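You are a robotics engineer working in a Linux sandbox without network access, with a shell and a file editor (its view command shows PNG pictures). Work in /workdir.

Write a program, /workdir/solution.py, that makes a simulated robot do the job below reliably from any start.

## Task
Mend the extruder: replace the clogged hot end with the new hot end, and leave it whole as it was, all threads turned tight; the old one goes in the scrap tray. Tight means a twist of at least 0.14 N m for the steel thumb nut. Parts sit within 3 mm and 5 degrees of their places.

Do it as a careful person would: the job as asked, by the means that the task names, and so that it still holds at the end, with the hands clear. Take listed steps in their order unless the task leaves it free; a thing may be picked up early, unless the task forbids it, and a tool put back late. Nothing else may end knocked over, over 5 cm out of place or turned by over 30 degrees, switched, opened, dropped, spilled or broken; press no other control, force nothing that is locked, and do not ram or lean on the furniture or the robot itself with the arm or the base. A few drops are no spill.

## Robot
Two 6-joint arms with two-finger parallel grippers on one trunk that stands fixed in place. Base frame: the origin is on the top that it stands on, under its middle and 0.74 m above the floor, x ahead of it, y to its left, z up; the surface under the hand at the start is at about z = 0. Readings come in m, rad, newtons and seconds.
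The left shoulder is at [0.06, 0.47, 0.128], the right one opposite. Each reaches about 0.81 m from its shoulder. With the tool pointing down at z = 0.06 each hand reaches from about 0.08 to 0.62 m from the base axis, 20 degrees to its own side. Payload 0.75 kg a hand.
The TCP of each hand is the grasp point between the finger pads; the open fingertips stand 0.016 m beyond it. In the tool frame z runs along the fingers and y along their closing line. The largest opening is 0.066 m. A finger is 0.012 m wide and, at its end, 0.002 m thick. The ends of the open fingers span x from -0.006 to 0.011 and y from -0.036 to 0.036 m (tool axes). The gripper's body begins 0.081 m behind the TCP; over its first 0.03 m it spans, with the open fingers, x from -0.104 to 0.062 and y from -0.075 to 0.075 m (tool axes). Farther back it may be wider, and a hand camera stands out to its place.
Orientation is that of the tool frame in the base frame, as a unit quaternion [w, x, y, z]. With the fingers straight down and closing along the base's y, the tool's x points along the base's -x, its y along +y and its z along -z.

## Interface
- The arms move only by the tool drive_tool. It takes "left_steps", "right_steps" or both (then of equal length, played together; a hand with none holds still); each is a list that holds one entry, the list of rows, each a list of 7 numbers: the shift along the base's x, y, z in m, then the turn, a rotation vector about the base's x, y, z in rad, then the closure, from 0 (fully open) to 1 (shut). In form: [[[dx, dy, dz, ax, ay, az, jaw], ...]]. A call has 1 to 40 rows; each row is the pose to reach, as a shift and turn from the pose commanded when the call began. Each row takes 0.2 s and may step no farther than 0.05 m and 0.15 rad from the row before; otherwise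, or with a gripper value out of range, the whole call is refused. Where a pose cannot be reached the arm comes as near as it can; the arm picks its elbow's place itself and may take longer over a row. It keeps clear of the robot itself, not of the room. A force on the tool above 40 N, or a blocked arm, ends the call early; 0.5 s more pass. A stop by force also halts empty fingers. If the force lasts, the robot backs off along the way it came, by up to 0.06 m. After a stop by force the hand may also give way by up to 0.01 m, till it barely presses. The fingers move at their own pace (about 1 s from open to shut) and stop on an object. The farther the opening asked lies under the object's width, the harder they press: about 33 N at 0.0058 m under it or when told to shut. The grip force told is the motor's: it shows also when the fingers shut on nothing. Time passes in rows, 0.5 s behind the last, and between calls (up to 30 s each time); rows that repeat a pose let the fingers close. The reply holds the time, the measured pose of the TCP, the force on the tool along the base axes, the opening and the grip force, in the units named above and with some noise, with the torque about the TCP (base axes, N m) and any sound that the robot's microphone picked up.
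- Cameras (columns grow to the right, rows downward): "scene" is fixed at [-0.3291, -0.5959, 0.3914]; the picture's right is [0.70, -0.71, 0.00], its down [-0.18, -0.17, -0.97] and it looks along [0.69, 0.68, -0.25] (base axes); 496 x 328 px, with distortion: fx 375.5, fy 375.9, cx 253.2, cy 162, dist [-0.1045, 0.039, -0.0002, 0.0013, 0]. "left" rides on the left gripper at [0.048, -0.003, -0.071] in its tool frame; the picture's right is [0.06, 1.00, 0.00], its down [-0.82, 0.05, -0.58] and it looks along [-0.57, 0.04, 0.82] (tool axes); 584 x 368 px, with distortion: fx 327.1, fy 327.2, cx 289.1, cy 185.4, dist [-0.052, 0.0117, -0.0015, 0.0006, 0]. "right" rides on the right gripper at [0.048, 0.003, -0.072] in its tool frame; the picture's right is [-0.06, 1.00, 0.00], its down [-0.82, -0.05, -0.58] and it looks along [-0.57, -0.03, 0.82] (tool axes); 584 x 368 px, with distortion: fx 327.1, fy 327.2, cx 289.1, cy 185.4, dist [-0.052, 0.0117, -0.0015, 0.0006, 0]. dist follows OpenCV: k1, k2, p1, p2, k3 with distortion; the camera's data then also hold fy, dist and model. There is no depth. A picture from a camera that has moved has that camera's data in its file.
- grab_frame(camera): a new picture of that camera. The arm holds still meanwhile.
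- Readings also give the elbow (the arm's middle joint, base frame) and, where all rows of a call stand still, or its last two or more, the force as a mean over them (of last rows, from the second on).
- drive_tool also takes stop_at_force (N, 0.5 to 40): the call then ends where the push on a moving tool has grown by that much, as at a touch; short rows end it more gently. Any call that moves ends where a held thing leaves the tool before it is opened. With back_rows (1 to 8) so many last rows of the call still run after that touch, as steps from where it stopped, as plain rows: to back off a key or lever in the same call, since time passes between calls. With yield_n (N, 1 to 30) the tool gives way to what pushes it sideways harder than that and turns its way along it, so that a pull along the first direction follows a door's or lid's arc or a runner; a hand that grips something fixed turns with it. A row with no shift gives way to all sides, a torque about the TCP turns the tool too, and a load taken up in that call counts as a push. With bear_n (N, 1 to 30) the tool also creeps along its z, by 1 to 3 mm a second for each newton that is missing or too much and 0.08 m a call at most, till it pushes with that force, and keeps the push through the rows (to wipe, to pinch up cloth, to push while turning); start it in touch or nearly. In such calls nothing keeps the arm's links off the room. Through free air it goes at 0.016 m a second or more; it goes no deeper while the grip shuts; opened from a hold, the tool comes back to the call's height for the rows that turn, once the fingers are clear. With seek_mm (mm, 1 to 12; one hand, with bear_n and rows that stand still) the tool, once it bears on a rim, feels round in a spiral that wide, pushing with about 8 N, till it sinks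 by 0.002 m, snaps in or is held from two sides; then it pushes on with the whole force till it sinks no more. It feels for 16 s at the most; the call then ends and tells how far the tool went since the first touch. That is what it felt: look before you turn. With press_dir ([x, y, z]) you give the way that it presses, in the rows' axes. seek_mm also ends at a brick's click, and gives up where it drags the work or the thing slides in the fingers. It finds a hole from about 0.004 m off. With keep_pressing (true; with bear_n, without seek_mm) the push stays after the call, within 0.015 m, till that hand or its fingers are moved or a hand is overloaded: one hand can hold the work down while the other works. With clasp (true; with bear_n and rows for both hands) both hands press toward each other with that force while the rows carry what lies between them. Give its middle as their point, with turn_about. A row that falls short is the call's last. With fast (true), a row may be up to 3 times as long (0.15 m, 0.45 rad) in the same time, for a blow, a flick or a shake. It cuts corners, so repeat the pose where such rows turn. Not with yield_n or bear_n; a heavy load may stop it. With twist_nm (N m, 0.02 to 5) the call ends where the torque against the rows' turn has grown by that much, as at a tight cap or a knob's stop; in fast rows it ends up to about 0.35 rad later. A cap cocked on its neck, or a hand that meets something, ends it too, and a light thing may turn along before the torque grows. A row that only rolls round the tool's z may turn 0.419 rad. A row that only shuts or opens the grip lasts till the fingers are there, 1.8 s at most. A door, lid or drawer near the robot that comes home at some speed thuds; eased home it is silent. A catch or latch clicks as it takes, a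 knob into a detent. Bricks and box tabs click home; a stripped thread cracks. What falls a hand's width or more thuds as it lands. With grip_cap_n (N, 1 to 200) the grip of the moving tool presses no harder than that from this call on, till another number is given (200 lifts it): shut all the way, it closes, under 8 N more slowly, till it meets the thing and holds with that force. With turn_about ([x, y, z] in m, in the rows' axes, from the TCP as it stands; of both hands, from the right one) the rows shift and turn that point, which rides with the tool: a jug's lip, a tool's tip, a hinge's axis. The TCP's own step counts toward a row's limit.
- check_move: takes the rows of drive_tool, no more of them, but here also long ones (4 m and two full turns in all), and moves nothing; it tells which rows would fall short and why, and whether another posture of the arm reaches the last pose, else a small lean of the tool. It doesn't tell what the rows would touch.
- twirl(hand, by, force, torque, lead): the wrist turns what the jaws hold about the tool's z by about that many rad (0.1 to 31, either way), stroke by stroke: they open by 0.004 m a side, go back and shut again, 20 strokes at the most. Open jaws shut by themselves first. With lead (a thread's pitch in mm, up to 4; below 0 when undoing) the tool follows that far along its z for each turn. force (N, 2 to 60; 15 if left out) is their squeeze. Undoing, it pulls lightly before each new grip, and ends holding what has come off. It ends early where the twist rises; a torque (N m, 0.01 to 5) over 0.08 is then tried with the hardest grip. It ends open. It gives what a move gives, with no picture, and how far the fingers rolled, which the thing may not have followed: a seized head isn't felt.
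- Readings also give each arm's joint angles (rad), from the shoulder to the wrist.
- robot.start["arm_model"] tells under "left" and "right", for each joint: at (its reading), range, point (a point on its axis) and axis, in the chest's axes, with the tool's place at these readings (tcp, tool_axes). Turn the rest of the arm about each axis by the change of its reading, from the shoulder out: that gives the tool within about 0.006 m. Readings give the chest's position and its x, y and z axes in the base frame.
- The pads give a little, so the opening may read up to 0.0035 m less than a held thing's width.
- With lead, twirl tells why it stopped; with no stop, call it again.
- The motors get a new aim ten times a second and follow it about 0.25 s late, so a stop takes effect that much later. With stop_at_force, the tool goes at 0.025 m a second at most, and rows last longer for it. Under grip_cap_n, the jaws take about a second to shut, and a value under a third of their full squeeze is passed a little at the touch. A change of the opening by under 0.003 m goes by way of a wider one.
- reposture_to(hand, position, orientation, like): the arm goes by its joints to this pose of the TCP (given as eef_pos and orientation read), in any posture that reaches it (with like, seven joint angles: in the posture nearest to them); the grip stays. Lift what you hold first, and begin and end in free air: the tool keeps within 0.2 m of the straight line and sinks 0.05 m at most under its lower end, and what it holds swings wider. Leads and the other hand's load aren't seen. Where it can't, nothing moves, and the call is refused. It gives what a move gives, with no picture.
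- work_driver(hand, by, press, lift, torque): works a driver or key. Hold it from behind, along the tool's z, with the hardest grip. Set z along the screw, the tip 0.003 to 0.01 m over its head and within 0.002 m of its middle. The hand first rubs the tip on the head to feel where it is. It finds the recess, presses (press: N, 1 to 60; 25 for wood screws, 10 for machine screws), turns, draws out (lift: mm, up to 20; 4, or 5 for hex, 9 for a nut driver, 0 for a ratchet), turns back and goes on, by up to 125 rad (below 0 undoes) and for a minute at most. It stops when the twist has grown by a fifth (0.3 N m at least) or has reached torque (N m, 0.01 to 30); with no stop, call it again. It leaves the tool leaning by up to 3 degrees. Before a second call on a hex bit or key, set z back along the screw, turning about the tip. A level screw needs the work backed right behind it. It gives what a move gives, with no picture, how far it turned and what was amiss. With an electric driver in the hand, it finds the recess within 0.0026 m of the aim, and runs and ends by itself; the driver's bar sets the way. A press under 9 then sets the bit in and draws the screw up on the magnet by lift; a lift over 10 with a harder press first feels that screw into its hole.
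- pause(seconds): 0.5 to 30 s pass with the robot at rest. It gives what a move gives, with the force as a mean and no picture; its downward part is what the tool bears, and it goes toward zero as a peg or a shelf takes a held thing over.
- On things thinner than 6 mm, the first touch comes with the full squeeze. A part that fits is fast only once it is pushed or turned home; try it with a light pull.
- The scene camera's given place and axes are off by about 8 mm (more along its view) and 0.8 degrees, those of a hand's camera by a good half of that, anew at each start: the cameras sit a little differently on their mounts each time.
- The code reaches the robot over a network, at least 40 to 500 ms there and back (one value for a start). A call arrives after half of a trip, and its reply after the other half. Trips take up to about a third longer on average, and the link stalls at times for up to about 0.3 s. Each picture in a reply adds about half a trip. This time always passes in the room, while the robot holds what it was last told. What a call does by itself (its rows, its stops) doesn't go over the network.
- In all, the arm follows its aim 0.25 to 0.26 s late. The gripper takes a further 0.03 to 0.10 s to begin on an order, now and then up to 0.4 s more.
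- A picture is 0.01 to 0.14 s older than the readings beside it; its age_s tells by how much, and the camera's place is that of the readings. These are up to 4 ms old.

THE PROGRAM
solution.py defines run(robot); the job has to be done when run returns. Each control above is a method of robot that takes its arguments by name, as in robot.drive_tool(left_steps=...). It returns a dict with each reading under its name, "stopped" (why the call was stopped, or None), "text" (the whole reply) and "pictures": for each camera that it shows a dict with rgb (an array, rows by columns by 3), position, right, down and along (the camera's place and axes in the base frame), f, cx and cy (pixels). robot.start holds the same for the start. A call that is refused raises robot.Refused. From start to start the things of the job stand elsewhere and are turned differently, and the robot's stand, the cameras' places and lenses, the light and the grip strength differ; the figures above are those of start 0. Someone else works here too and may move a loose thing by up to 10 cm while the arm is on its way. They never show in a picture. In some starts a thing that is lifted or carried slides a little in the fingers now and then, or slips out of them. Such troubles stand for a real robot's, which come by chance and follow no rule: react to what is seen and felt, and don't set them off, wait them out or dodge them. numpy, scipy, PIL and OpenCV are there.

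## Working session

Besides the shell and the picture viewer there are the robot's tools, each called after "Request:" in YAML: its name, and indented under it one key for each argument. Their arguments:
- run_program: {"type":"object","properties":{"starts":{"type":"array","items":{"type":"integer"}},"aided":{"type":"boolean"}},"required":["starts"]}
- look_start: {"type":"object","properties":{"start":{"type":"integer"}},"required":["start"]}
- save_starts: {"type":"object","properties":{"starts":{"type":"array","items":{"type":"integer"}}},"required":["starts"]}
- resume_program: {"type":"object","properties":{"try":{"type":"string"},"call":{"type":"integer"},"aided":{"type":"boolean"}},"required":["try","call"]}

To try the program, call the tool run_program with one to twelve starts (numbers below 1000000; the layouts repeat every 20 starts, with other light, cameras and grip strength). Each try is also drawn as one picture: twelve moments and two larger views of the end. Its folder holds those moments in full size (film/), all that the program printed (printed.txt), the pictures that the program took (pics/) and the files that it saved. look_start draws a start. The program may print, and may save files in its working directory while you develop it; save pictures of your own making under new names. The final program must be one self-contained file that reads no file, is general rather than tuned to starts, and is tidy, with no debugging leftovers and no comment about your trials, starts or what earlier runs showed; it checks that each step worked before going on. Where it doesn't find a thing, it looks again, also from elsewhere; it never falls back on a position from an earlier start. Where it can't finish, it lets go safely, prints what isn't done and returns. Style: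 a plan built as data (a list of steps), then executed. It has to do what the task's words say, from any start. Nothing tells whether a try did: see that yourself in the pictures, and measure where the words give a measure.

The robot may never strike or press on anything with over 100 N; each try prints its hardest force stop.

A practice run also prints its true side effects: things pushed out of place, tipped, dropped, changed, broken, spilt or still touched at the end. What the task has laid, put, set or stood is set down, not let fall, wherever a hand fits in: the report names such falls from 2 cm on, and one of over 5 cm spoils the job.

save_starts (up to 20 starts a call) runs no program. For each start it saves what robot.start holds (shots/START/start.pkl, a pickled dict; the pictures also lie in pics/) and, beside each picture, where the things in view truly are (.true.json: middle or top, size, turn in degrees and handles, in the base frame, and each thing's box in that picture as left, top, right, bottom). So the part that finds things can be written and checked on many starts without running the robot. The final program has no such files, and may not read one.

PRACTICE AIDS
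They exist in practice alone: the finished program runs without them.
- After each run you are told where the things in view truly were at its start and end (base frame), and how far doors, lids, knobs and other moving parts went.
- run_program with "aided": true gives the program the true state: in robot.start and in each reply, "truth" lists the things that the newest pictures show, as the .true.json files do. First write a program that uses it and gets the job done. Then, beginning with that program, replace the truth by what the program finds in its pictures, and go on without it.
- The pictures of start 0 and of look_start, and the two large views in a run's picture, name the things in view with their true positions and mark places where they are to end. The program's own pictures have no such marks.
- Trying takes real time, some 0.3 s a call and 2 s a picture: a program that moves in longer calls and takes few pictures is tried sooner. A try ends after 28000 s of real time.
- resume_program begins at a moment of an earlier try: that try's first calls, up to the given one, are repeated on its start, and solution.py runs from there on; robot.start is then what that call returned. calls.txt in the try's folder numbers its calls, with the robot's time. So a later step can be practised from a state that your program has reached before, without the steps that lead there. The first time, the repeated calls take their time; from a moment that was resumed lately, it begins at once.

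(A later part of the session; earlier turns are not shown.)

```bash
cd /workdir && cat src/a_head.py src/b_solid.py src/c_shapes.py
```

```text
"""Replaces the clogged hot end of the extruder and puts the extruder together again.

The job is a list of steps (PLAN, at the end of this file).  Every part is found by fitting
a model of its edges to the pictures of the hand cameras.  The same fits tell how the hands
truly stand, which the joint readings give only roughly.
"""
from copy import copy

import cv2
import numpy as np
from scipy.spatial.transform import Rotation

MM = 0.001
DEG = np.pi / 180
UP = np.array([0.0, 0.0, 1.0])


# ---------------------------------------------------------------- poses (4 x 4 matrices)

def rot(vector):
    return cv2.Rodrigues(np.array(vector, float))[0]


def rotvec(matrix):
    return Rotation.from_matrix(matrix).as_rotvec()


def square(axes):
    """The rotation whose columns are nearest to these three axes."""
    u, _, vt = np.linalg.svd(np.array(axes, float).T)
    return u @ vt


def pose(place=(0, 0, 0), axes=None):
    T = np.eye(4)
    T[:3, 3] = place
    if axes is not None:
        T[:3, :3] = axes
    return T


def inverse(T):
    return pose(-T[:3, :3].T @ T[:3, 3], T[:3, :3].T)


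def carry(T, points):
    return np.asarray(points, float) @ T[:3, :3].T + T[:3, 3]


def shifted(T, shift):
    return pose(T[:3, 3] + shift, T[:3, :3])


def nudge(twist, centre):
    """The motion that turns by twist[3:] about centre and shifts by twist[:3]."""
    R = rot(twist[3:])
    return pose(centre - R @ centre + twist[:3], R)


def between(A, B):
    """Shift and turn, along the base axes, that lead from pose A to pose B."""
    return np.r_[B[:3, 3] - A[:3, 3], rotvec(B[:3, :3] @ A[:3, :3].T)]


def moved(T, twist):
    return pose(T[:3, 3] + twist[:3], rot(twist[3:]) @ T[:3, :3])


def norm(vector):
    return float(np.linalg.norm(vector))


def unit(vector):
    return np.asarray(vector, float) / max(norm(vector), 1e-12)


def heading(vector):
    return float(np.arctan2(vector[1], vector[0]))


def wrap(angle):
    return (angle + np.pi) % (2 * np.pi) - np.pi


def spread(shift_mm, turn_deg):
    """Standard deviations of a pose, from one or three values for each half."""
    return np.r_[np.broadcast_to(shift_mm, 3) * MM, np.broadcast_to(turn_deg, 3) * DEG]


# ---------------------------------------------------------------- shapes (given in mm)

TABLE, WOOD, BURNT, ORANGE, BLACK, STEEL, WHITE, BLUE, BRASS, RED, SOOT, FINGER, ANY, HIDDEN = range(14)


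class Solid:
    """A convex body, lofted through rings of points."""

    def __init__(self, rings, side, ends=None):
        rings = np.asarray(rings, float) * MM
        k, n, _ = rings.shape
        self.corners = rings.reshape(-1, 3)
        index = np.arange(k * n).reshape(k, n)
        after = np.roll(index, -1, 1)
        quads = np.stack([index[:-1], after[:-1], after[1:], index[1:]], -1).reshape(-1, 4)
        q = self.corners[quads]
        caps = [np.cross(r - r.mean(0), np.roll(r, -1, 0) - r.mean(0)).sum(0) for r in rings[[0, -1]]]
        normals = np.vstack([np.cross(q[:, 2] - q[:, 0], q[:, 3] - q[:, 1]), caps])
        centres = np.vstack([q.mean(1), rings[[0, -1]].mean(1)])
        normals *= np.sign(((centres - self.corners.mean(0)) * normals).sum(1))[:, None]
        self.normals = normals / np.linalg.norm(normals, axis=1)[:, None]
        self.offsets = (self.normals * centres).sum(1)
        ends = side if ends is None else ends
        self.material = np.r_[np.resize(side, (k - 1) * n), ends, ends]
        face = index[:-1]
        stack = np.vstack([np.full(n, (k - 1) * n), face, np.full(n, (k - 1) * n + 1)])
        self.edges = np.c_[np.r_[index.ravel(), face.ravel()], np.r_[after.ravel(), index[1:].ravel()]]
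        self.edge_faces = np.c_[np.r_[stack[:-1].ravel(), face.ravel()],
                                np.r_[stack[1:].ravel(), np.roll(face, 1, 1).ravel()]]

    def entry(self, eye, rays):
        """For each ray, how far along it the body begins (inf if it misses) and the material there."""
        gap = self.offsets - self.normals @ eye
        rate = rays @ self.normals.T
        with np.errstate(divide="ignore", invalid="ignore"):
            t = gap / rate
        enter = np.where(rate < 0, t, -np.inf)
        near = enter.max(1)
        far = np.where(rate >= 0, t, np.inf).min(1)
        return np.where((near < far) & (far > 0), near, np.inf), self.material[enter.argmax(1)]


def board(x, y, z, side, ends=None, corner=0.0, steps=4):
    """A box over three ranges; its upright edges may be rounded."""
    points = []
    for i, (sx, sy) in enumerate([(1, 1), (0, 1), (0, 0), (1, 0)]):
        centre = np.array([x[sx] - (2 * sx - 1) * corner, y[sy] - (2 * sy - 1) * corner])
        for a in np.linspace(i, i + 1, steps if corner else 1) * np.pi / 2:
            points.append(centre + corner * np.array([np.cos(a), np.sin(a)]))
    return Solid([[[*p, h] for p in points] for h in z], side, ends)


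def turned(profile, side, ends=None, at=(0, 0), sides=24):
    """A turned body about an upright axis, from (radius, height) pairs."""
    a = np.arange(sides) * 2 * np.pi / sides
    grow = 1 + (np.pi / sides) ** 2 / 3
    return Solid([np.c_[at[0] + grow * r * np.cos(a), at[1] + grow * r * np.sin(a), np.full(sides, h)]
                  for r, h in profile], side, ends)


def hole(radius, height, at=(0, 0), material=ANY):
    """The mouth of a hole, as a patch on the face that it pierces."""
    return turned([(radius, height - 0.02), (radius, height + 0.02)], material, at=at, sides=20)



def chamfered(x, half, z, cut, material):
    """A bar along x with its four long edges cut."""
    ring = [(-half, z[0] + cut), (cut - half, z[0]), (half - cut, z[0]), (half, z[0] + cut),
            (half, z[1] - cut), (half - cut, z[1]), (cut - half, z[1]), (-half, z[1] - cut)]
    return Solid([[[end, *p] for p in ring] for end in x], material)


def bench(x, foot, inner, outer):
    """A plywood bench, 80 mm high, of a foot, two walls and a top."""
    return ([board(x, (-foot, foot), (0, 4), BURNT, WOOD, 2, 2), board(x, (-outer, outer), (70, 80), BURNT, WOOD, 2, 2)]
            + [board(x, y, (4, 70), [WOOD, BURNT], WOOD) for y in ((-outer, -inner), (inner, outer))])


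def hot_end(body, collar, heater, nozzle):
    """Its origin is under the collar; z points to the stub."""
    return [turned([(6.4, -26.2), (9, -23.6), (9, 0)], body), turned([(14, 0), (14, 5)], collar),
            turned([(6, 5), (6, 18), (5, 19)], body), turned([(2, -36.6), (2, -26.2)], ANY, sides=12),
            turned([(5.2, -50.3), (7.7, -47.8), (7.7, -37.6), (6.7, -36.6)], heater),
            turned([(0.7, -59.5), (3.8, -56.2), (3.8, -50.3)], nozzle, sides=16)]


def fingers(opening, material=HIDDEN, margin=0.0):
    """The two fingers in the tool frame."""
    h, m, solids = opening / 2 / MM, margin, []
    for s in (-1, 1):
        rings = [[(front + m, s * (h + inner - m), z), (back - m, s * (h + inner - m), z),
                  (back - m, s * (h + outer + m), z), (front + m, s * (h + outer + m), z)]
                 for front, back, inner, outer, z in ((19.5, -21.4, 5.5, 26.3, -40), (8.4, -1.5, -0.07, 1.57, 15.4 + m))]
        solids += [Solid(np.array(rings) + [0.07 * s, 0.72, -0.16 * s], material),
                   board((-40, 23), sorted((s * (h + 8), s * (h + 60))), (-70, -36), HIDDEN)]
    return solids


STUDS = [(2, -52), (2, 52)]
SOCKET = (-10, 0)
STAND = bench((-38, 34), 88, 62, 72)
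RACK = bench((-22, 22), 61, 35, 45) + [hole(9.6, 80, (0, y)) for y in (-20, 20)]
PLATE = [board((-27, 27), (-64, 64), (0, 12), ORANGE, corner=3)]
KNOB = (-10, 0, 49.5)
MOTOR = [board((-24, 26), (-64, 64), (0, 6), BLACK, corner=3), board((-20, 0), (-17, 17), (6, 42), BLACK),
         *(chamfered(x, 17.5, (7, 41.7), 3, m) for x, m in (((0, 6), STEEL), ((6, 21), BLACK), ((21, 27), STEEL))),
         turned([(3.9, 42), (3.9, KNOB[2] - 1), (2.9, KNOB[2])], BLUE, at=KNOB[:2], sides=16),
         board((-27.5, -20), (-16, 16), (17.5, 34), HIDDEN)]
NUT = [turned([(9.9, 0), (9.9, 12)], ANY, STEEL), hole(2.6, 12)]
NEW_HOT_END = hot_end(WHITE, STEEL, ORANGE, BRASS)
OLD_HOT_END = hot_end(ANY, ANY, SOOT, SOOT)

# Colours are ranges of (brightness, red - green, blue - green), as logarithms and less the table's own.
TABLE_TINT = (4.9, -0.15, -0.18)
COLOURS = {TABLE: ((-0.8, -0.06, -0.06), (0.3, 0.05, 0.05)),
           WOOD: ((-1.0, 0.22, -0.35), (0.4, 0.42, -0.08)),
           BURNT: ((-2.5, 0.15, -0.13), (-1.1, 0.5, 0.2)),
           ORANGE: ((-1.0, 0.6, -1.2), (0.2, 1.0, -0.38)),
           BLACK: ((-2.2, 0.08, 0.05), (-0.62, 0.25, 0.25)),
           STEEL: ((-0.6, 0.08, 0.03), (0.7, 0.25, 0.2)),
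           WHITE: ((-0.1, 0.12, 0.05), (0.8, 0.26, 0.18)),
           BLUE: ((-1.0, -0.7, 0.45), (0.1, -0.1, 1.0)),
           BRASS: ((-1.2, 0.25, -1.3), (0.3, 0.6, -0.4)),
           RED: ((-1.3, 0.7, -0.2), (0.1, 1.4, 0.15)),
           SOOT: ((-2.5, 0.1, -0.3), (-0.5, 0.6, 0.2)),
           FINGER: ((-2.5, 0.05, -0.05), (-0.6, 0.25, 0.2))}
```

```bash
cd /workdir && cat src/d_vision.py
```

```text
# ---------------------------------------------------------------- seeing

COLOUR_SOFTNESS = np.array([0.2, 0.05, 0.06], np.float32)
BORDER = 14


def camera_pose(picture):
    return pose(picture["position"], square([picture["right"], picture["down"], picture["along"]]))


class View:
    """A picture without distortion, and how well each pixel suits each material."""

    def __init__(self, picture):
        rgb = np.asarray(picture["rgb"])[:, :, :3]
        self.pose = camera_pose(picture)
        self.f = float(picture["f"])
        self.centre = np.array([picture["cx"], picture["cy"]], float) + BORDER
        self.size = np.array(rgb.shape[1::-1]) + 2 * BORDER
        lens = np.array([[self.f, 0, picture["cx"]], [0, picture.get("fy", self.f), picture["cy"]], [0, 0, 1]])
        ideal = np.array([[self.f, 0, self.centre[0]], [0, self.f, self.centre[1]], [0, 0, 1]])
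        mx, my = cv2.initUndistortRectifyMap(lens, np.array(picture.get("dist", np.zeros(5)), float), None, ideal,
                                             tuple(int(n) for n in self.size), cv2.CV_32FC1)
        self.valid = (mx > 1) & (my > 1) & (mx < rgb.shape[1] - 2) & (my < rgb.shape[0] - 2)
        self.rgb = cv2.remap(rgb.astype(np.float32), mx, my, cv2.INTER_CUBIC, borderMode=cv2.BORDER_REPLICATE)
        logs = np.log(np.maximum(cv2.GaussianBlur(self.rgb, (0, 0), 0.8), 0) + 8)
        tint = np.dstack([logs.mean(2), logs[..., 0] - logs[..., 1], logs[..., 2] - logs[..., 1]])
        green = (tint[..., 1] < -0.06) & (tint[..., 2] < -0.04) & (tint[..., 0] > 4) & self.valid
        self.tint = tint - (np.median(tint[green], 0) if green.sum() > 500 else np.float32(TABLE_TINT))
        self.suits = np.ones((HIDDEN + 1,) + self.valid.shape, np.float32)
        for material, (low, high) in COLOURS.items():
            excess = np.maximum(np.maximum(np.float32(low) - self.tint, self.tint - np.float32(high)), 0)
            self.suits[material] = np.exp(-0.5 * ((excess / COLOUR_SOFTNESS) ** 2).sum(2))

    def project(self, points):
        p = carry(inverse(self.pose), points)
        return self.f * p[..., :2] / np.maximum(p[..., 2:], 0.004) + self.centre

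    def rays(self, pixels):
        flat = (np.asarray(pixels, float) - self.centre) / self.f
        return np.concatenate([flat, np.ones_like(flat[..., :1])], -1) @ self.pose[:3, :3].T

    def on_level(self, pixels, height):
        rays, eye = self.rays(pixels), self.pose[:3, 3]
        return eye + rays * (height - eye[2]) / np.minimum(rays[..., 2:], -0.02)

    def blobs(self, material, smallest):
        """The pixels of each patch of this colour, the largest first."""
        count, labels, stats, _ = cv2.connectedComponentsWithStats(((self.suits[material] > 0.5) & self.valid).astype(np.uint8))
        order = [i for i in np.argsort(-stats[:, 4]) if i > 0 and stats[i, 4] >= smallest]
        return [np.argwhere(labels == i)[:, ::-1].astype(float) for i in order[:12]]

    def lookup(self, pixels):
        """Whole-number columns and rows of pixels, and whether they lie in the picture."""
        x, y = np.moveaxis(np.clip(np.rint(pixels), 0, self.size - 1).astype(int), -1, 0)
        return x, y, self.valid[y, x]

    def cast(self, pixels, bodies):
        """Depth and material of what the bodies, (solids, pose) pairs, show at these pixels."""
        depth, material = np.full(len(pixels), np.inf), np.full(len(pixels), ANY)
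        rays = self.rays(pixels)
        for solids, T in bodies:
            eye, local = carry(inverse(T), self.pose[:3, 3]), rays @ T[:3, :3]
            for solid in solids:
                corners = carry(T, solid.corners)
                near = np.arange(len(pixels))
                if carry(inverse(self.pose), corners)[:, 2].min() > 0.004:
                    box = self.project(corners)
                    near = near[((pixels >= box.min(0)) & (pixels <= box.max(0))).all(1)]
                d, m = solid.entry(eye, local[near])
                first = d < depth[near]
                depth[near[first]], material[near[first]] = d[first], m[first]
        return depth, material


class Outline:
    """Points along the visible edges of some bodies, with the material expected on each side."""

    def __init__(self, view, bodies, others=(), spacing=3.0):
        points, along, source = [], [], []
        for b, (solids, T) in enumerate(bodies):
            eye = carry(inverse(T), view.pose[:3, 3])
            for s, solid in enumerate(solids):
                front = (solid.normals @ eye > solid.offsets)[solid.edge_faces]
                kinds = solid.material[solid.edge_faces]
                shown = np.flatnonzero((front[:, 0] != front[:, 1]) | front.all(1) & (kinds[:, 0] != kinds[:, 1]))
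                ends = carry(T, solid.corners[solid.edges[shown]])
                drawn = view.project(ends)
                length = np.minimum(np.linalg.norm(drawn[:, 1] - drawn[:, 0], axis=1), 900)
                reach = np.cumsum(length)
                marks = np.arange(spacing / 2, length.sum(), spacing)
                edge = np.minimum(np.searchsorted(reach, marks), len(reach) - 1)
                part = 1 - (reach[edge] - marks) / length[edge]
                points.append(ends[edge, 0] + part[:, None] * (ends[edge, 1] - ends[edge, 0]))
                along.append(ends[edge, 1] - ends[edge, 0])
                source.append(np.c_[np.full(len(edge), b), np.full(len(edge), s), shown[edge], part])
        points, along, source = np.vstack(points), np.vstack(along), np.vstack(source)
        depth = carry(inverse(view.pose), points)[:, 2]
        pixels = view.project(points)
        keep = (depth > 0.015) & view.lookup(pixels)[2]
        points, along, source, depth, pixels = (a[keep] for a in (points, along, source, depth, pixels))
        step = view.project(points + along * 0.01) - pixels
        normals = np.c_[step[:, 1], -step[:, 0]] / np.maximum(np.linalg.norm(step, axis=1), 1e-9)[:, None]
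        probes = (pixels + np.array([-0.3, 0.3, -2.2, 2.2])[:, None, None] * normals).reshape(-1, 2)
        hit, kind = (a.reshape(4, -1) for a in view.cast(probes, list(bodies) + list(others)))
        keep = ((hit[:2].min(0) > depth - 1.5 * MM) & (np.abs(hit[:2] - depth).min(0) < 4 * MM)
                & (kind[0] != kind[1]) & (kind[:2] == kind[2:]).all(0) & (kind != HIDDEN).all(0))
        self.points, self.normals, self.sides, self.source = points[keep], normals[keep], kind[2:, keep], source[keep]

    def thinned(self, count):
        thin, every = copy(self), max(1, len(self.points) // count)
        thin.points, thin.normals, thin.sides = self.points[::every], self.normals[::every], self.sides[:, ::every]
        return thin

    def agreement(self, view, pixels, offset=2.0):
        """How well the colours on both sides of the points suit, for pixels of shape (..., points, 2)."""
        x, y, seen = zip(*(view.lookup(pixels + sign * offset * self.normals) for sign in (-1, 1)))
        score = 1.0
        for here, there in ((0, 1), (1, 0)):
            own = view.suits[self.sides[here], y[here], x[here]]
            unlike = 1 - 0.75 * view.suits[self.sides[there], y[here], x[here]]
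            score = score * np.where(self.sides[here] == ANY, unlike, own) * seen[here]
        return score

    def match(self, view, reach):
        """For each point, the likeliest edge in the picture within reach along its normal, and a weight."""
        pixels = view.project(self.points)
        steps = np.arange(-reach - 2, reach + 2.01, 0.5)
        line = pixels + steps[:, None, None] * self.normals
        tangent = self.normals[:, ::-1] * [-1, 1]
        colour = 0
        for slide in (-1.0, 0.0, 1.0):
            at = (line + slide * tangent).astype(np.float32)
            colour = colour + cv2.remap(view.rgb, at[..., 0], at[..., 1], cv2.INTER_LINEAR) / 3
        slope = np.linalg.norm(colour[4:] - colour[:-4], axis=2)
        steps, line = steps[2:-2], line[2:-2]
        peak = np.zeros(slope.shape, bool)
        peak[1:-1] = (slope[1:-1] >= slope[:-2]) & (slope[1:-1] > slope[2:])
        strength = np.clip((slope - 6) / (slope + 20), 0, 1)
        score = peak * strength * (0.02 + self.agreement(view, line))
        best = np.clip((score * np.exp(-0.5 * (steps[:, None] / reach) ** 2)).argmax(0), 1, len(steps) - 2)
        column = np.arange(len(pixels))
        before, top, behind = (slope[best + i, column] for i in (-1, 0, 1))
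        fine = np.clip(0.25 * (before - behind) / np.minimum(before - 2 * top + behind, -1e-6), -0.5, 0.5)
        found = pixels + (steps[best] + fine)[:, None] * self.normals
        return found, np.clip(score[best, column] * 2, 0, 1)


class Fit:
    """The motion that brings bodies onto their edges in the pictures, and how well they then match."""

    def __init__(self, twist, centre, covariance, share=0.0, count=0):
        self.twist, self.centre, self.covariance = twist, centre, covariance
        self.motion, self.share, self.count = nudge(twist, centre), share, count


def slide_into_place(view, outline, centre, deviation):
    """Coarse search: breeds twists, within the deviation, till the colours beside the edges suit best."""
    outline = outline.thinned(160)
    arms = outline.points - centre

    def drawn(twists):
        return view.project(outline.points + twists[:, None, :3] + np.cross(twists[:, None, 3:], arms))

    gain = np.linalg.norm(drawn(np.eye(6) * 1e-4) - drawn(np.zeros((1, 6))), axis=2).mean(1) / 1e-4
    random = np.random.default_rng(0)
    kept = np.zeros((1, 6))
    twists = random.normal(size=(1500, 6)) * deviation * 1.2
    for offset in np.geomspace(np.clip((gain * deviation).max() / 2, 3, 9), 2.5, 5):
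        twists = np.vstack([kept, twists])
        pixels = drawn(twists)
        score = (outline.agreement(view, pixels, offset) + outline.agreement(view, pixels, 2.5)).mean(1)
        kept = twists[np.argsort(-score * np.exp(-0.01 * ((twists / deviation) ** 2).sum(1)))[:20]]
        twists = np.repeat(kept, 20, 0) + random.normal(size=(400, 6)) * np.minimum(0.5 * offset / gain, 0.4 * deviation)
    return kept[0]


def fit_edges(views, bodies, centre, deviation, coarse=True, reaches=(8, 5, 3, 2, 2)):
    """Moves the bodies as one, by about the given deviation at most, till their edges match the views.

    views holds (view, bodies that hide them) pairs.
    """
    twist = np.zeros(6)

    def outlines():
        motion = nudge(twist, centre)
        placed = [(solids, motion @ T) for solids, T in bodies]
        drawn = [(view, Outline(view, placed, others)) for view, others in views]
        return [(view, outline) for view, outline in drawn if len(outline.points) >= 8]

    drawn = outlines()
    if coarse and drawn:
        twist = slide_into_place(*drawn[0], centre, deviation)
        drawn = outlines()
    for reach in reaches:
        if not drawn:
            return Fit(np.zeros(6), centre, np.diag(deviation ** 2))
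        start = nudge(twist, centre)
        matches = [outline.match(view, reach) for view, outline in drawn]
        for scale in (reach / 2, reach / 3, max(reach / 5, 0.5)):
            motion = nudge(twist, centre) @ inverse(start)
            rows, errors, weights = [], [], []
            for (view, outline), (found, weight) in zip(drawn, matches):
                points = carry(motion, outline.points)
                local = carry(inverse(view.pose), points)
                n = outline.normals
                pull = np.c_[n, -(n * local[:, :2]).sum(1) / local[:, 2]] * view.f / local[:, 2:] @ view.pose[:3, :3].T
                rows.append(np.c_[pull, np.cross(points - centre - twist[:3], pull)])
                errors.append(((found - view.project(points)) * n).sum(1))
                weights.append(weight)
            rows, errors, weights = np.vstack(rows), np.hstack(errors), np.hstack(weights)
            trust = weights / (1 + (errors / scale) ** 2) ** 2 / (2.5 * scale) ** 2
            information = (rows.T * trust) @ rows + np.diag(deviation ** -2.0)
            twist = twist + np.linalg.solve(information, (rows.T * trust) @ errors - twist / deviation ** 2)
        drawn = outlines()
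    good = (np.abs(errors) < 1.0) & (weights > 0.2)
    return Fit(twist, centre, np.linalg.inv(information), float(good.mean()), int(good.sum()))
```

```bash
cd /workdir && cat src/e_arm.py src/f_scene.py
```

```text
# ---------------------------------------------------------------- the arms

JOINTS = [0, 1, 3, 4, 5, 6]
PLAY = np.array([3.0, 12.5, 6.5, 2.5, 3.5, 2.5]) * 1e-3    # how far a joint trails its command, in rad
FINE = [1, 3, 4, 5]
FULL_OPENING = 66 * MM
DOWN = np.diag([-1.0, 1.0, -1.0])


class Trouble(Exception):
    """A step didn't work."""


class Chain:
    """The kinematics of an arm, in the base frame."""

    def __init__(self, model, chest):
        self.start, self.limits = np.array(model["at"])[JOINTS], np.array(model["range"])[JOINTS]
        self.points = carry(chest, np.array(model["point"])[JOINTS])
        self.axes = np.array([chest[:3, :3] @ unit(model["axis"][j]) for j in JOINTS])
        self.tool = chest @ pose(model["tcp"], square(model["tool_axes"]))

    def forward(self, q):
        """The tool's pose, and a point on and the direction of each joint's axis."""
        R, t, points, axes = np.eye(3), np.zeros(3), np.empty((6, 3)), np.empty((6, 3))
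        for i in range(6):
            points[i], axes[i] = R @ self.points[i] + t, R @ self.axes[i]
            R = R @ rot(self.axes[i] * (q[i] - self.start[i]))
            t = points[i] - R @ self.points[i]
        return pose(t, R) @ self.tool, points, axes

    def solve(self, T, q):
        """The joint angles next to q that give this pose, or None."""
        for _ in range(30):
            now, points, axes = self.forward(q)
            error = between(now, T)
            if np.abs(error).max() < 1e-5:
                return q
            J = np.vstack([np.cross(axes, now[:3, 3] - points).T, axes.T])
            step = np.linalg.solve(J.T @ J + 1e-6 * np.eye(6), J.T @ error)
            q = q + step / max(1.0, np.abs(step).max() / 0.5)
        return None

    def posture(self, T):
        """The joint angles for this pose with the elbow up and the wrist bent down, or None."""
        wrist = carry(T, [0, 0, -norm(self.tool[:3, 3] - self.points[4])])
        swing = wrap(heading(wrist - self.points[1]) - heading(self.points[4] - self.points[1]))
        q = np.array([self.start[0] + swing * self.axes[0, 2], 0.0, 1.4, 0.0, 1.4, 0.0])
        now, _, axes = self.forward(q)
        q[5] = between(now, T)[3:] @ axes[5]
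        q = self.solve(T, q)
        if q is not None and wrap(q[4]) < 0:
            q = np.r_[q[:3], q[3] + np.pi, -q[4], q[5] + np.pi]
        return None if q is None else wrap(q)

    def easy(self, q):
        """Whether the joints are clear of their stops, the elbow bent and the wrist not straight."""
        return (q is not None and (q > self.limits[:, 0] + 0.04).all() and (q < self.limits[:, 1] - 0.04).all()
                and q[2] > 0.35 and q[4] > 0.3)


class Calibration:
    """A Kalman filter for the base's place beside the stand, and each arm's joint offsets and camera mount.

    The stand's frame is the frame of the whole job: x across it, y along it, z up from the table.
    """

    def __init__(self):
        arm = np.r_[np.array([1, 1, 1, 3, 3, 3]) * DEG, spread(4.5, 0.45)]
        self.state = np.zeros(27)
        self.covariance = np.diag(np.r_[arm, arm, 0.05, 0.05, 0.2] ** 2)

    def base(self, state=None):
        x, y, turn = (self.state if state is None else state)[24:]
        return pose([x, y, 0], rot(turn * UP))

    def loosen(self, first, travel):
        """Allows for the offsets to change a little as an arm moves."""
        index = np.arange(first, first + 6)
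        self.covariance[index, index] += (0.02 * DEG) ** 2 + (0.12 * DEG) ** 2 * np.abs(travel).mean()

    def expect(self, motion, centre, state=None):
        """The twist of motion(state) about the centre, and its derivative by the state."""
        def twist(x):
            M = motion(x)
            return np.r_[carry(M, centre) - centre, rotvec(M[:3, :3])]
        state = self.state if state is None else state
        value = twist(state)
        return value, np.array([twist(state + step) - value for step in np.eye(27) * 1e-4]).T / 1e-4

    def doubt(self, motion, centre):
        H = self.expect(motion, centre)[1]
        return np.sqrt(np.diag(H @ self.covariance @ H.T))

    def learn(self, motion, fit, floor):
        """Takes in a fit, which would have found motion(state) for the true state."""
        state = self.state
        for _ in range(3):
            value, H = self.expect(motion, fit.centre, state)
            total = H @ self.covariance @ H.T + fit.covariance + np.diag(floor ** 2)
            gain = self.covariance @ H.T @ np.linalg.inv(total)
            state = self.state + gain @ (fit.twist - value + H @ (state - self.state))
        self.state, self.covariance = state, self.covariance - gain @ total @ gain.T


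class Hand:
    """An arm with its gripper and camera. Joint angles are as read; poses are true ones, in the stand's frame."""

    def __init__(self, robot, side, calibration):
        start = robot.start
        self.robot, self.side, self.calibration = robot, side, calibration
        self.first = 0 if side == "left" else 12
        self.outward = 1 if side == "left" else -1
        self.chain = Chain(start["arm_model"][side], pose(start["chest position"], square(start["chest axes"])))
        self.given_mount = inverse(self.chain.tool) @ camera_pose(start["pictures"][side])
        self.q, self.closure, self.load = self.chain.start, 0.0, None
        self.read(start)
        commanded = self.chain.tool.copy()
        if norm(rotvec(commanded[:3, :3] @ DOWN)) < 3 * DEG:
            commanded[:3, :3] = DOWN
        self.aim, self.sag = self.q, self.chain.solve(commanded, self.q) - self.q

    def tool(self, q=None, state=None):
        state = self.calibration.state if state is None else state
        q = (self.q if q is None else q) + state[self.first:self.first + 6]
        return self.calibration.base(state) @ self.chain.forward(q)[0]

    def mount(self, state=None):
        state = self.calibration.state if state is None else state
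        return moved(self.given_mount, state[self.first + 6:self.first + 12])

    def joints(self, T, near=None):
        """The readings at which the tool has the pose T, or None where that is not within easy reach."""
        offsets, T = self.calibration.state[self.first:self.first + 6], inverse(self.calibration.base()) @ T
        q = self.chain.posture(T) if near is None else self.chain.solve(T, near + offsets)
        return q - offsets if q is not None and self.chain.easy(q - offsets) else None

    def line(self, T, start=None, step=8 * MM):
        """Joint angles along the straight way to the pose T, or None."""
        path = [self.q if start is None else start]
        origin = self.tool(path[0])
        way = between(origin, T)
        for part in np.linspace(0, 1, 2 + int(max(norm(way[:3]) / step, norm(way[3:]) / 0.12)))[1:]:
            path.append(self.joints(moved(origin, way * part), path[-1]))
            if path[-1] is None:
                return None
        return path[1:]

    def read(self, reply):
        w, x, y, z = reply[self.side + "_orientation"]
        T = pose(reply[self.side + "_eef_pos"], Rotation.from_quat([x, y, z, w]).as_matrix())
        rough = np.array(reply[self.side + "_joint angles"])[JOINTS]
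        q = self.chain.solve(T, rough)
        q = rough if q is None else q
        self.calibration.loosen(self.first, q - self.q)
        self.q, self.opening = q, reply[self.side + "_gripper_width"]
        return reply

    def send(self, aims, closures, **options):
        """Commands these joint angles, one set to a row, and tells whether all rows were run."""
        for first in range(0, len(aims), 40):
            origin = self.chain.forward(self.aim + self.sag)[0]
            rows = [[*map(float, between(origin, self.chain.forward(aim + self.sag)[0])), float(closure)]
                    for aim, closure in zip(aims[first:first + 40], closures[first:first + 40])]
            self.reply = self.read(self.robot.drive_tool(**{self.side + "_steps": [rows]}, **options))
            self.aim, self.closure = aims[first + len(rows) - 1], rows[-1][6]
            if self.reply["stopped"] or "out of reach" in self.reply["text"]:
                self.aim = self.q - self.sag
                return False
        return True

    def follow(self, path, free=True, **options):
        """Moves through the joint angles of the path, with each joint led by its play.

        In free air the command then stands in the middle of the play, wherever the arm has got to.
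        """
        aims, side, last = [], np.zeros(6), self.q if free else self.aim
        for q in path:
            moving = np.abs(q - last) > 0.0006
            side, last = np.where(moving, np.sign(q - last), side), np.where(moving, q, last)
            aims.append(q + side * PLAY)
        aims = self.in_steps([self.aim] + aims) + [aims[-1]] * 2 + [path[-1]]
        done = self.send(aims, [self.closure] * len(aims), **options)
        if free and done:
            self.aim, self.sag = self.q, self.sag + self.aim - self.q
        return done

    def in_steps(self, aims):
        """The same way, with more rows where one would be too long."""
        poses, rows = [self.chain.forward(q)[0] for q in aims], []
        for a, b, A, B in zip(aims, aims[1:], poses, poses[1:]):
            way = between(A, B)
            n = 1 + int(max(norm(way[:3]) / 0.035, norm(way[3:]) / 0.125, np.abs(b - a).max() / 0.16))
            rows += [a + (b - a) * k / n for k in range(1, n + 1)]
        return rows

    def rates(self, point):
        """How a point that rides on the tool shifts and turns with each joint."""
        _, points, axes = self.chain.forward(self.q + self.calibration.state[self.first:self.first + 6])
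        base = self.calibration.base()
        axes = axes @ base[:3, :3].T
        return np.vstack([np.cross(axes, carry(self.tool(), point) - carry(base, points)).T, axes.T])

    def settle(self, T, point=(0, 0, 0), within=0.4 * MM, tries=10):
        """Corrects the pose in free air, and gives the error that is left at this point of the tool.

        The last millimetres are left to the shoulder and the wrist, while friction holds the other joints still.
        """
        point, scale = np.asarray(point, float), np.array([1, 1, 0.4, 0, 0, 0.05])
        for attempt in range(tries + 1):
            error = between(self.tool() @ pose(point), T @ pose(point))
            #DEV note('   settle', mmdeg(error))
            upright = norm(error[3:5]) < (0.7 + 0.15 * attempt) * DEG
            if upright and norm(error * scale) < within or attempt == tries:
                return error
            if norm(error[:3]) > 3 * MM or not upright:
                path = self.line(T)
            else:
                rates, step = self.rates(point)[:, FINE] * scale[:, None], np.zeros(6)
                step[FINE] = np.linalg.solve(rates.T @ rates + 1e-4 * np.eye(4), rates.T @ (error * scale))
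                step[FINE] *= np.linalg.norm(rates, axis=0) * np.abs(step[FINE]) > 0.45 * within
                path = [self.q + 0.8 * step]
            if path is None or not self.follow(path):
                return error

    def spin(self, angle, point, rise=0.0, **options):
        """Rolls the tool about its z through a point of it; anticlockwise, seen from the wrist, if positive."""
        start, aims = self.chain.forward(self.aim + self.sag)[0], [self.aim]
        for part in np.linspace(0, 1, 2 + int(abs(angle) / options.pop("step", 0.38)))[1:]:
            T = start @ nudge(np.array([0, 0, -rise, 0, 0, -angle]) * part, np.asarray(point, float))
            aims.append(self.chain.solve(T, aims[-1] + self.sag) - self.sag)
        return self.send(aims[1:], [self.closure] * len(aims), **options)

    def lean(self, height):
        """Commands the tool to this height by the shoulder alone; gives how far it stays from there."""
        step = np.zeros(6)
        step[1] = (height - self.tool()[2, 3]) / self.rates(np.zeros(3))[2, 1]
        aim = np.where(step == 0, self.aim, self.q + step + np.sign(step) * PLAY)
        self.send(self.in_steps([self.aim, (self.aim + aim) / 2, aim, aim]), [self.closure] * 9)
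        return self.tool()[2, 3] - height

    def relax(self):
        """Takes the push off whatever the tool touches."""
        self.send(self.in_steps([self.aim, self.q]), [self.closure] * 9)

    def set_opening(self, opening, **options):
        self.send([self.aim] * 2, [float(np.clip(1 - opening / FULL_OPENING, 0, 1))] * 2, **options)

    def look(self):
        return self.take(self.robot.grab_frame(camera=self.side)["pictures"][self.side])

    def take(self, picture):
        view = View(picture)
        q = self.chain.solve(view.pose @ inverse(self.given_mount), self.q)
        view.hand, view.q, view.opening = self, self.q if q is None else q, self.opening
        return self.place(view)

    def place(self, view):
        """Gives the view the pose that the calibration now says."""
        view.tool = self.tool(view.q)
        view.pose = view.tool @ self.mount()
        return view

# ---------------------------------------------------------------- the things on the table

def place_mm(x, y, z):
    return pose(np.array([x, y, z]) * MM)


class Part:
    """A loose thing. Its pose is in the stand's frame or, while it is held, in the tool's."""

    def __init__(self, name, solids, seat=None, T=None):
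        self.name, self.solids, self.seat, self.pose, self.holder = name, solids, seat, T, None


class Scene:
    """What is known of the hands and of the things around them."""

    def __init__(self, robot):
        self.robot, self.calibration = robot, Calibration()
        self.hands = [Hand(robot, side, self.calibration) for side in ("right", "left")]
        self.nuts = [Part(side + " nut", NUT, place_mm(*at, 98)) for side, at in zip(("right", "left"), STUDS)]
        self.motor = Part("motor unit", MOTOR, place_mm(0, 0, 92))
        self.plate = Part("clamp plate", PLATE, place_mm(-2, 0, 80))
        self.old = Part("clogged hot end", OLD_HOT_END, place_mm(*SOCKET, 80))
        self.new = Part("new hot end", NEW_HOT_END, self.old.seat)
        self.built = self.nuts + [self.motor, self.plate]
        for part in self.built + [self.old]:
            part.pose = part.seat
        self.parts = self.built + [self.old, self.new]
        self.untouched = True

    def hiding(self, view, but=()):
        """The known bodies that may hide something in this view."""
        bodies = [(fingers(view.opening, margin=1.5), view.tool)]
        for part in self.parts:
            if part.pose is not None and part not in but:
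                bodies.append((part.solids, part.pose if part.holder is None else
                               (view.tool if part.holder is view.hand else part.holder.tool()) @ part.pose))
        return bodies

    def sight_fingers(self, view):
        """Learns from the fingers' edges how the camera sits on the hand."""
        hand, eye, tool = view.hand, view.pose, view.tool

        def motion(state):
            return eye @ inverse(hand.mount(state)) @ inverse(tool)

        centre = tool[:3, 3]
        doubt = self.calibration.doubt(motion, centre)
        fit = fit_edges([(view, [])], [(fingers(view.opening, FINGER), tool)], centre, doubt + spread(1, 0.2),
                        doubt[:3].max() > MM)
        #DEV note('fingers', hand.side, mmdeg(fit.twist), round(fit.share, 2), fit.count)
        if fit.share > 0.7 and fit.count > 200:
            self.calibration.learn(motion, fit, spread(0.3, 0.2))
            hand.place(view)

    def stand_fit(self, view, T, deviation):
        shown = self.built if self.untouched else []
        bodies = [(STAND, T)] + [(part.solids, T @ part.seat) for part in shown]
        others = self.hiding(view, self.parts if self.untouched else ())
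        return fit_edges([(view, others)], bodies, carry(T, [0, 0, 0.09]), deviation, deviation[:2].max() > 2.5 * MM)

    def sight_stand(self, view, guess=None):
        """Learns from the stand's edges where the camera truly was; tells whether they were found."""
        hand, eye = view.hand, view.pose

        def motion(state):
            return eye @ inverse(hand.tool(view.q, state) @ hand.mount(state))

        centre = np.array([0, 0, 0.09])
        if guess is None:
            fit = self.stand_fit(view, np.eye(4), 1.5 * self.calibration.doubt(motion, centre) + spread(1.5, 0.7))
        else:
            fit = self.stand_fit(view, guess, spread(2, 1))
            whole = fit.motion @ guess
            fit = Fit(np.r_[carry(whole, centre) - centre, rotvec(whole[:3, :3])], centre, fit.covariance, fit.share, fit.count)
        #DEV note('stand', hand.side, mmdeg(fit.twist), 'sd', mmdeg(np.sqrt(np.diag(fit.covariance))), round(fit.share, 2), fit.count)
        found = fit.share > 0.5 and fit.count > 60
        if found:
            self.calibration.learn(motion, fit, spread(0.15, 0.08))
            hand.place(view)
        return found

    def spot_extruder(self, view):
        """The stand's pose as this view has it, found from the blue knob on the motor unit, or None."""
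        knob = carry(self.motor.seat, np.array(KNOB) * MM)
        best, found = 0, None
        for pixels in view.blobs(BLUE, 12):
            at = view.on_level(pixels.mean(0), knob[2])
            width = np.sqrt(len(pixels)) * norm(at - view.pose[:3, 3]) / view.f
            if not 4 * MM < width < 13 * MM:
                continue
            for turn in np.array([0, 25, -25]) * DEG:
                T = pose(at - rot(turn * UP) @ knob, rot(turn * UP))
                fit = self.stand_fit(view, T, spread([3, 3, 12], [4, 4, 6]))
                #DEV note('  knob', at.round(3), round(width / MM, 1), turn, mmdeg(fit.twist), round(fit.share, 2), fit.count)
                if fit.share > 0.55 and fit.count > max(best, 120):
                    best, found = fit.count, fit.motion @ T
                    break
        return found
```

```bash
cd /workdir && cat dev/hook.py dev/env.py dev/x_common.py dev/x1.py dev/tp.py lay.py; ls runs; ls shots/0 shots/0/pics; cat shots/0/pics/000_right.true.json
```

```text
# ---- dev only
import pickle as _pk, time as _time, os as _os
np.set_printoptions(suppress=True,linewidth=220,precision=2)
def note(*a): print(*a,file=open('log.txt','a'))
def mmdeg(t): return (np.r_[np.array(t[:3])/MM,np.array(t[3:])/DEG]).round(2)
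def show(T): return mmdeg(np.r_[T[:3,3],rotvec(T[:3,:3])])
class Tape:
    def __init__(s,r):
        s.r=r;s.start=r.start;s.Refused=r.Refused;s.n=0;s.t=r.start['time'];s.f=open('tape.pkl','wb');_pk.dump(r.start,s.f)
    def __getattr__(s,k):
        def call(**kw):
            s.n+=1
            try: o=getattr(s.r,k)(**kw)
            except s.r.Refused as e:
                note('REFUSED',k,e);raise
            s.t=o.get('time',s.t)
            _pk.dump((k,kw,o),s.f);s.f.flush()
            if k!='grab_frame':
                side=kw.get('hand') or ('left' if 'left_steps' in kw else 'right')
                extra=[l for l in o['text'].split('\n') if not l.startswith(('left_','right_','chest','time','left joints allow','right joints allow'))]
                note(' #%d %.0fs'%(s.n,s.t),k[:5],side[0],len(kw[side+'_steps'][0]) if k=='drive_tool' else '',{a:b for a,b in kw.items() if not a.endswith('steps') and a!='hand'} or '','F',o.get(side+'_force'),'Tz',o.get(side+'_ft_torque',[0]*3)[2],'w',o.get(side+'_gripper_width'),o.get(side+'_gripper_force'),o['stopped'] or '',extra or '')
            else: note(' #%d pic'%s.n,kw['camera'])
            return o
        return call

_place=Hand.place
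def _rec(self,view):
    _place(self,view)
    if isinstance(self.robot,Tape):
        if not hasattr(view,'n'): view.n=self.robot.n
        with open('views.pkl','ab') as f: _pk.dump((view.n,self.side,view.pose,view.tool,view.opening),f)
    return view
Hand.place=_rec
import sys;sys.path.insert(0,'/workdir');sys.path.insert(0,'/workdir/dev')
from build import build
exec(compile(build('dev'),'sol','exec'))
from tp import tape
exec(open('/workdir/dev/viz.py').read())
def note(*a): print(*a)
class Fake:
    class Refused(Exception): pass
    def __init__(s,start): s.start=start

def views(run):
    T=tape(run);f=open(f'/workdir/runs/{run}/views.pkl','rb');D={}
    while True:
        try: n,side,P,tool,op=pickle.load(f)
        except Exception: break
        D[n]=(side,P,tool,op)
    def get(n):
        side,P,tool,op=D[n];v=View(T[n][2]['pictures'][side]);v.pose=P;v.tool=tool;v.opening=op;v.n=n;return v
    return get,sorted(D)
def down(x,y,z,yaw=0,tilt=(0,0,0)): return pose(np.array([x,y,z])*MM,rot(np.array(tilt)*DEG)@rot(yaw*DEG*UP)@DOWN)
def go(h,T,within=None,straight=False):
    if straight: p=h.line(T)
    else:
        q=h.joints(T);p=None if q is None else [h.q+(q-h.q)*k for k in np.linspace(0,1,2+int(np.abs(q-h.q).max()/.15))[1:]]
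    if p is None: note('UNREACHABLE',h.side,show(T));return False
    h.follow(p);e=between(h.tool(),T);note('go',h.side,show(T)[:3],'err',mmdeg(e))
    if within: note('settled',mmdeg(h.settle(T,within=within)))
    return True
def park(h): go(h,h.calibration.base()@down(220,h.outward*360,300))
def calibrate(sc,h,first):
    B=sc.calibration.base()
    go(h,B@down(130,h.outward*40,280) if first else down(-50,h.outward*30,250))
    v=h.look();sc.sight_fingers(v);T=sc.spot_extruder(v)
    if first:
        I=inverse(T);sc.calibration.state[24:]=[I[0,3],I[1,3],heading(I[:3,0])];G=sc.calibration.base();h.place(v);T=G@T
    sc.sight_stand(v,T)
    for x,y,z,yaw,tilt in [(-30,20,210,0,(0,0,0)),(-10,50,210,-60,(0,0,0)),(10,50,210,-120,(0,0,0)),(-60,10,190,0,(0,-25,0)),(-20,70,200,-20,(-20,0,0)),(-20,30,190,40,(0,0,0)),(-20,40,170,0,(0,0,0))]:
        s=h.outward
        if go(h,down(x,s*y,z,s*yaw,(s*tilt[0],tilt[1],0))):
            v=h.look();sc.sight_fingers(v);sc.sight_stand(v)
    st=sc.calibration.state;note('cal',h.side,(st[h.first:h.first+6]/DEG),mmdeg(st[h.first+6:h.first+12]),'base',st[24:26]/MM,st[26]/DEG)
def twirl(h,**kw):
    o=h.read(h.robot.twirl(hand=h.side,**kw));h.aim=h.q;note('after twirl',show(h.tool()@pose(axes=DOWN)));return o

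def where(h): return show(h.tool()@pose(axes=DOWN))
def roll(h,by,rise=0.,**kw):
    n=int(abs(by)/.4)+1;a0=h.aim.copy();up=np.linalg.solve(h.rates(np.zeros(3)),[0,0,rise,0,0,0]);up[5]=0
    d=np.zeros(6);d[5]=by*np.sign(h.rates(np.zeros(3))[5,5])
    ok=h.send([a0+(d+up)*k/n for k in range(1,n+1)],[h.closure]*n,**kw);note('rolled',where(h),'q6 lag',round((h.aim-h.q)[5],3));return ok
def pull(h,dz):
    d=np.zeros(6);d[1]=dz/h.rates(np.zeros(3))[2,1];z=h.tool()[2,3];a=h.aim
    h.send([a+d+np.sign(d)*PLAY]*2,[h.closure]*2);r=(h.tool()[2,3]-z)/MM;note('pull',round(r,2),where(h));return r,a

PAD=np.array([2.5,.72,14.])*MM
def at(h,x,y,z,q6,p=PAD):
    q=h.joints(down(x,y,z+14));T=down(x,y,z,-(q6-q[5])/DEG);return shifted(T,T[:3,3]-carry(T,p))
def pad(h,p=PAD): return np.r_[carry(h.tool(),p)/MM,where(h)[3:]].round(2)
def unscrew(sc,h,y):
    h.set_opening(.026)
    go(h,at(h,2,y,125,2.7));sc.sight_stand(h.look())
    go(h,at(h,2,y,102,2.7),None,True);h.settle(at(h,2,y,102,2.7),PAD,.6*MM)
    for k in range(12):
        h.set_opening(0);note('gripped',pad(h))
        if not h.spin(5.4,PAD,.0006): raise Trouble('spin')
        note('spun',pad(h))
        if k>=6:
            z=h.tool()[2,3];a=h.aim;r=h.lean(z+.007);note('lean',r/MM,pad(h))
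            if r>-.004: break
            h.send([a],[1.])
        h.set_opening(.025);h.spin(-5.4,PAD)
    go(h,shifted(h.tool(),[0,0,.012]),None,True)
    if h.opening<.015: raise Trouble('lost')
def in_hand(h,solids,T,dev):
    v=h.look();f=fit_edges([(v,[(fingers(v.opening,margin=1),v.tool)])],[(solids,v.tool@T)],(v.tool@T)[:3,3],dev)
    T=inverse(v.tool)@f.motion@v.tool@T;note('in hand',show(T@pose(axes=DOWN)),round(f.share,2),f.count,mmdeg(np.sqrt(np.diag(f.covariance))));return T
def nut_test(sc,h):
    unscrew(sc,h,-52);sc.nuts[0].pose=None;sc.built=sc.built[1:]
    G=in_hand(h,NUT,pose([.0025,.0007,.018],DOWN),spread(2,3));p=G[:3,3]
    def over(dx,dy,z): return at(h,2+dx,-52+dy,z,-2.7,p)
    go(h,over(0,0,125));sc.sight_stand(h.look())
    for dx,dy in[(0,-1.2),(2,0),(0,-3),(0,0)]:
        note('=== offset',dx,dy)
        go(h,over(dx,dy,114),None,True);go(h,over(dx,dy,110),None,True);h.settle(over(dx,dy,110),p)
        note('nut at',pad(h,p))
        h.lean(h.tool()[2,3]-.011);note('leaned',pad(h,p));h.look()
        h.spin(-5.4,p,-.0006);note('spun',pad(h,p));h.look()
        a=h.aim;note('lean',h.lean(h.tool()[2,3]+.006)/MM,pad(h,p));h.relax()
        if (dx,dy)==(0,0): break
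        h.spin(5.4,p,.0006);note('lean',h.lean(h.tool()[2,3]+.008)/MM,pad(h,p))
        go(h,shifted(h.tool(),[0,0,.012]),None,True)
        G=in_hand(h,NUT,G,spread(1,3));p=G[:3,3]
        go(h,over(0,0,125))
    for k in range(10):
        h.set_opening(.025);h.spin(h.aim[5]+2.7,PAD);h.settle(at(h,2,-52,max(102,105.5-.6*k),-2.7),PAD,1.2*MM);h.set_opening(0);q=h.q[5]
        ok=h.spin(-5.4,PAD,-.0006,twist_nm=.1);note('spun',pad(h),h.q[5]-q)
        if not ok: break
    for t in(.1,.15,.2,.3,.5):
        h.send([h.aim]*3,[1.]*3);note('rest',where(h),h.q[5]);
        h.set_opening(.025);h.spin(h.aim[5]+1,PAD);h.settle(at(h,2,-52,102,-1),PAD,1.2*MM);h.set_opening(0);q=h.q[5]
        h.spin(-.8,PAD,step=.04,twist_nm=t);note('twist',t,'turned',h.q[5]-q,'lag',h.aim[5]-h.q[5]);h.look()
    h.set_opening(.025)
    go(h,shifted(h.tool(),[0,0,.03]),None,True);h.look()
def put(h,x,y,drop,yaw,op):
    z=h.tool()[2,3]/MM;zz=z0[0]-drop
    go(h,down(x,y,z,yaw));go(h,down(x,y,zz+4,yaw),None,True);note('put',h.lean((zz-4)*MM)/MM);h.relax();h.set_opening(op);go(h,down(x,y,zz+35,yaw),None,True)
    h.set_opening(.066);h.look();go(h,down(x-25,y,zz+60,yaw),None,True);h.look();go(h,down(x,y,180,yaw),None,True)
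z0=[0]
def strip(sc,h):
    for i,(y,spot) in enumerate([(-52,(-90,-100)),(52,(-90,-135))]):
        unscrew(sc,h,y);sc.nuts[i].pose=None;sc.built=sc.built[1:]
        G=in_hand(h,NUT,pose([.0025,.0007,.018],DOWN),spread(2,3));z0[0]=G[2,3]/MM
        go(h,shifted(h.tool(),[0,0,.035]),None,True);go(h,down(-50,y,172));put(h,*spot,0,0,.03)
    def around(z):
        for x,y,dz,yaw,t in[(-15,-52,0,0,0),(-15,52,0,0,0),(-30,0,20,0,0),(-55,0,0,0,-25),(0,-30,10,90,0)]:
            go(h,down(x,y,z+dz,yaw,(0,t,0)));sc.sight_stand(h.look())
    around(165)
    h.set_opening(.048);go(h,down(8,-.7,165));go(h,down(8,-.7,135),.6*MM,True);h.set_opening(0);note('motor',where(h));z0[0]=h.tool()[2,3]/MM;h.look()
    go(h,down(8,-.7,165),None,True);h.look();sc.motor.pose=None;sc.built=sc.built[1:];put(h,-160,-90,92,0,.05)
    around(140)
    go(h,down(-2,0,140,90));go(h,down(-2,0,98.5,90),.6*MM,True);h.set_opening(0);note('plate',where(h));z0[0]=h.tool()[2,3]/MM;h.look()
    go(h,down(-2,0,140,90),None,True);h.look();sc.plate.pose=None;sc.built=[];put(h,-150,-230,80,90,.066)
    around(140)
def run(robot):
    robot=Tape(robot);sc=Scene(robot);R,L=sc.hands
    park(L);calibrate(sc,R,True)
    (strip if robot.start['left_eef_pos'][1]>.07 else nut_test)(sc,R)
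"""tp.py RUN cols scale n1 n2 ... : montage of tape pictures -> pics/m.png ; optional CROP=x0,y0,x1,y1"""
import sys,pickle,os,numpy as np,cv2
def tape(run):
    f=open(f'/workdir/runs/{run}/tape.pkl','rb');out=[('start',{},pickle.load(f))]
    while True:
        try: out.append(pickle.load(f))
        except Exception: return out
if __name__=='__main__':
    T=tape(sys.argv[1]);cols=int(sys.argv[2]);s=float(sys.argv[3]);ims=[]
    ns=[int(a) for a in sys.argv[4:]] or [i for i,t in enumerate(T) if t[0]=='grab_frame']
    for n in ns:
        im=np.array(list(T[n][2]['pictures'].values())[0]['rgb'])[:,:,::-1]
        if 'CROP' in os.environ: x0,y0,x1,y1=map(int,os.environ['CROP'].split(','));im=im[y0:y1,x0:x1]
        im=cv2.resize((255*(im/255.)**.8).astype(np.uint8),None,fx=s,fy=s,interpolation=cv2.INTER_CUBIC if s>1 else cv2.INTER_AREA);cv2.putText(im,str(n),(3,14),0,.5,(0,255,255),1);ims.append(im)
    h=max(i.shape[0] for i in ims);w=max(i.shape[1] for i in ims);W=np.zeros((h*(-(-len(ims)//cols)),w*cols,3),np.uint8)
    for k,i in enumerate(ims): W[(k//cols)*h:(k//cols)*h+i.shape[0],(k%cols)*w:(k%cols)*w+i.shape[1]]=i
    cv2.imwrite('/workdir/pics/m.png',W)
import json,pickle
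for s in range(20):
    th={}
    for c in ['scene','left','right']:
        d=json.load(open(f'shots/{s}/pics/000_{c}.true.json'))
        for t in d['things']:
            th.setdefault(t['name'],t)
    st=pickle.load(open(f'shots/{s}/start.pkl','rb'))
    def f(n):
        t=th.get(n)
        return f"{t['centre'][:2]} {t['yaw']:.0f}" if t else None
    print(s,'motor',f('motor unit'),'new',f('new hot end'),'tray',f('scrap tray'),'leaf',f('extruder leaflet'))
    print('    sh',st['arm_model']['left']['point'][1],st['arm_model']['right']['point'][1],st['chest position'],'L',st['left_eef_pos'],'R',st['right_eef_pos'],'cam',st['pictures']['scene']['position'], [n for n in th if n not in ['motor unit','new hot end','scrap tray','extruder leaflet','clamp plate','steel thumb nut','clogged hot end','scrap']])
002_start1
003_start0
004_start0
005_start0
005_start24
006_start11
006_start2
006_start6
007_start0
008_start0
008_start2
009_start0
010_start0
011_start0
011_start16
shots/0:
pics
start.pkl

shots/0/pics:
000_left.json
000_left.png
000_left.true.json
000_right.json
000_right.png
000_right.true.json
000_scene.json
000_scene.png
000_scene.true.json
{"time_s": 0.0, "things": [{"name": "new hot end", "centre": [0.186, -0.222, 0.011], "size": [0.028, 0.028, 0.079], "yaw": 174.0, "tilt": 83, "foot_top_z": [-0.009, 0.032]}, {"name": "clamp plate", "centre": [0.298, -0.09, 0.086], "size": [0.128, 0.054, 0.012], "yaw": -90.0, "tilt": 0, "foot_top_z": [0.08, 0.092], "box": [365, 10, 545, 87]}, {"name": "motor unit", "centre": [0.3, -0.09, 0.117], "size": [0.128, 0.054, 0.05], "yaw": -90.0, "tilt": 0, "foot_top_z": [0.092, 0.142], "box": [367, 19, 547, 110]}, {"name": "steel thumb nut", "centre": [0.302, -0.038, 0.104], "size": [0.02, 0.02, 0.012], "yaw": -90.0, "tilt": 0, "foot_top_z":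 [0.098, 0.11], "box": [507, 47, 542, 77]}, {"name": "steel thumb nut", "centre": [0.302, -0.142, 0.104], "size": [0.02, 0.02, 0.012], "yaw": -90.0, "tilt": 0, "foot_top_z": [0.098, 0.11], "box": [375, 49, 406, 79]}, {"name": "clogged hot end", "centre": [0.29, -0.09, 0.06], "size": [0.028, 0.028, 0.079], "yaw": -90.0, "tilt": 0, "foot_top_z": [0.02, 0.099]}, {"name": "scrap tray", "centre": [0.255, 0.145, 0.018], "size": [0.15, 0.11, 0.035], "yaw": -72.0, "tilt": 0, "foot_top_z": [0.0, 0.035], "box": [576, -5, 588, 62]}, {"name": "extruder leaflet", "centre": [0.529, 0.034, 0.133], "size": [0.42, 0.193, 0.265], "yaw": -88.0, "tilt": 0, "foot_top_z": [0.0, 0.265], "box": [323, 141, 588, 379]}]}
```

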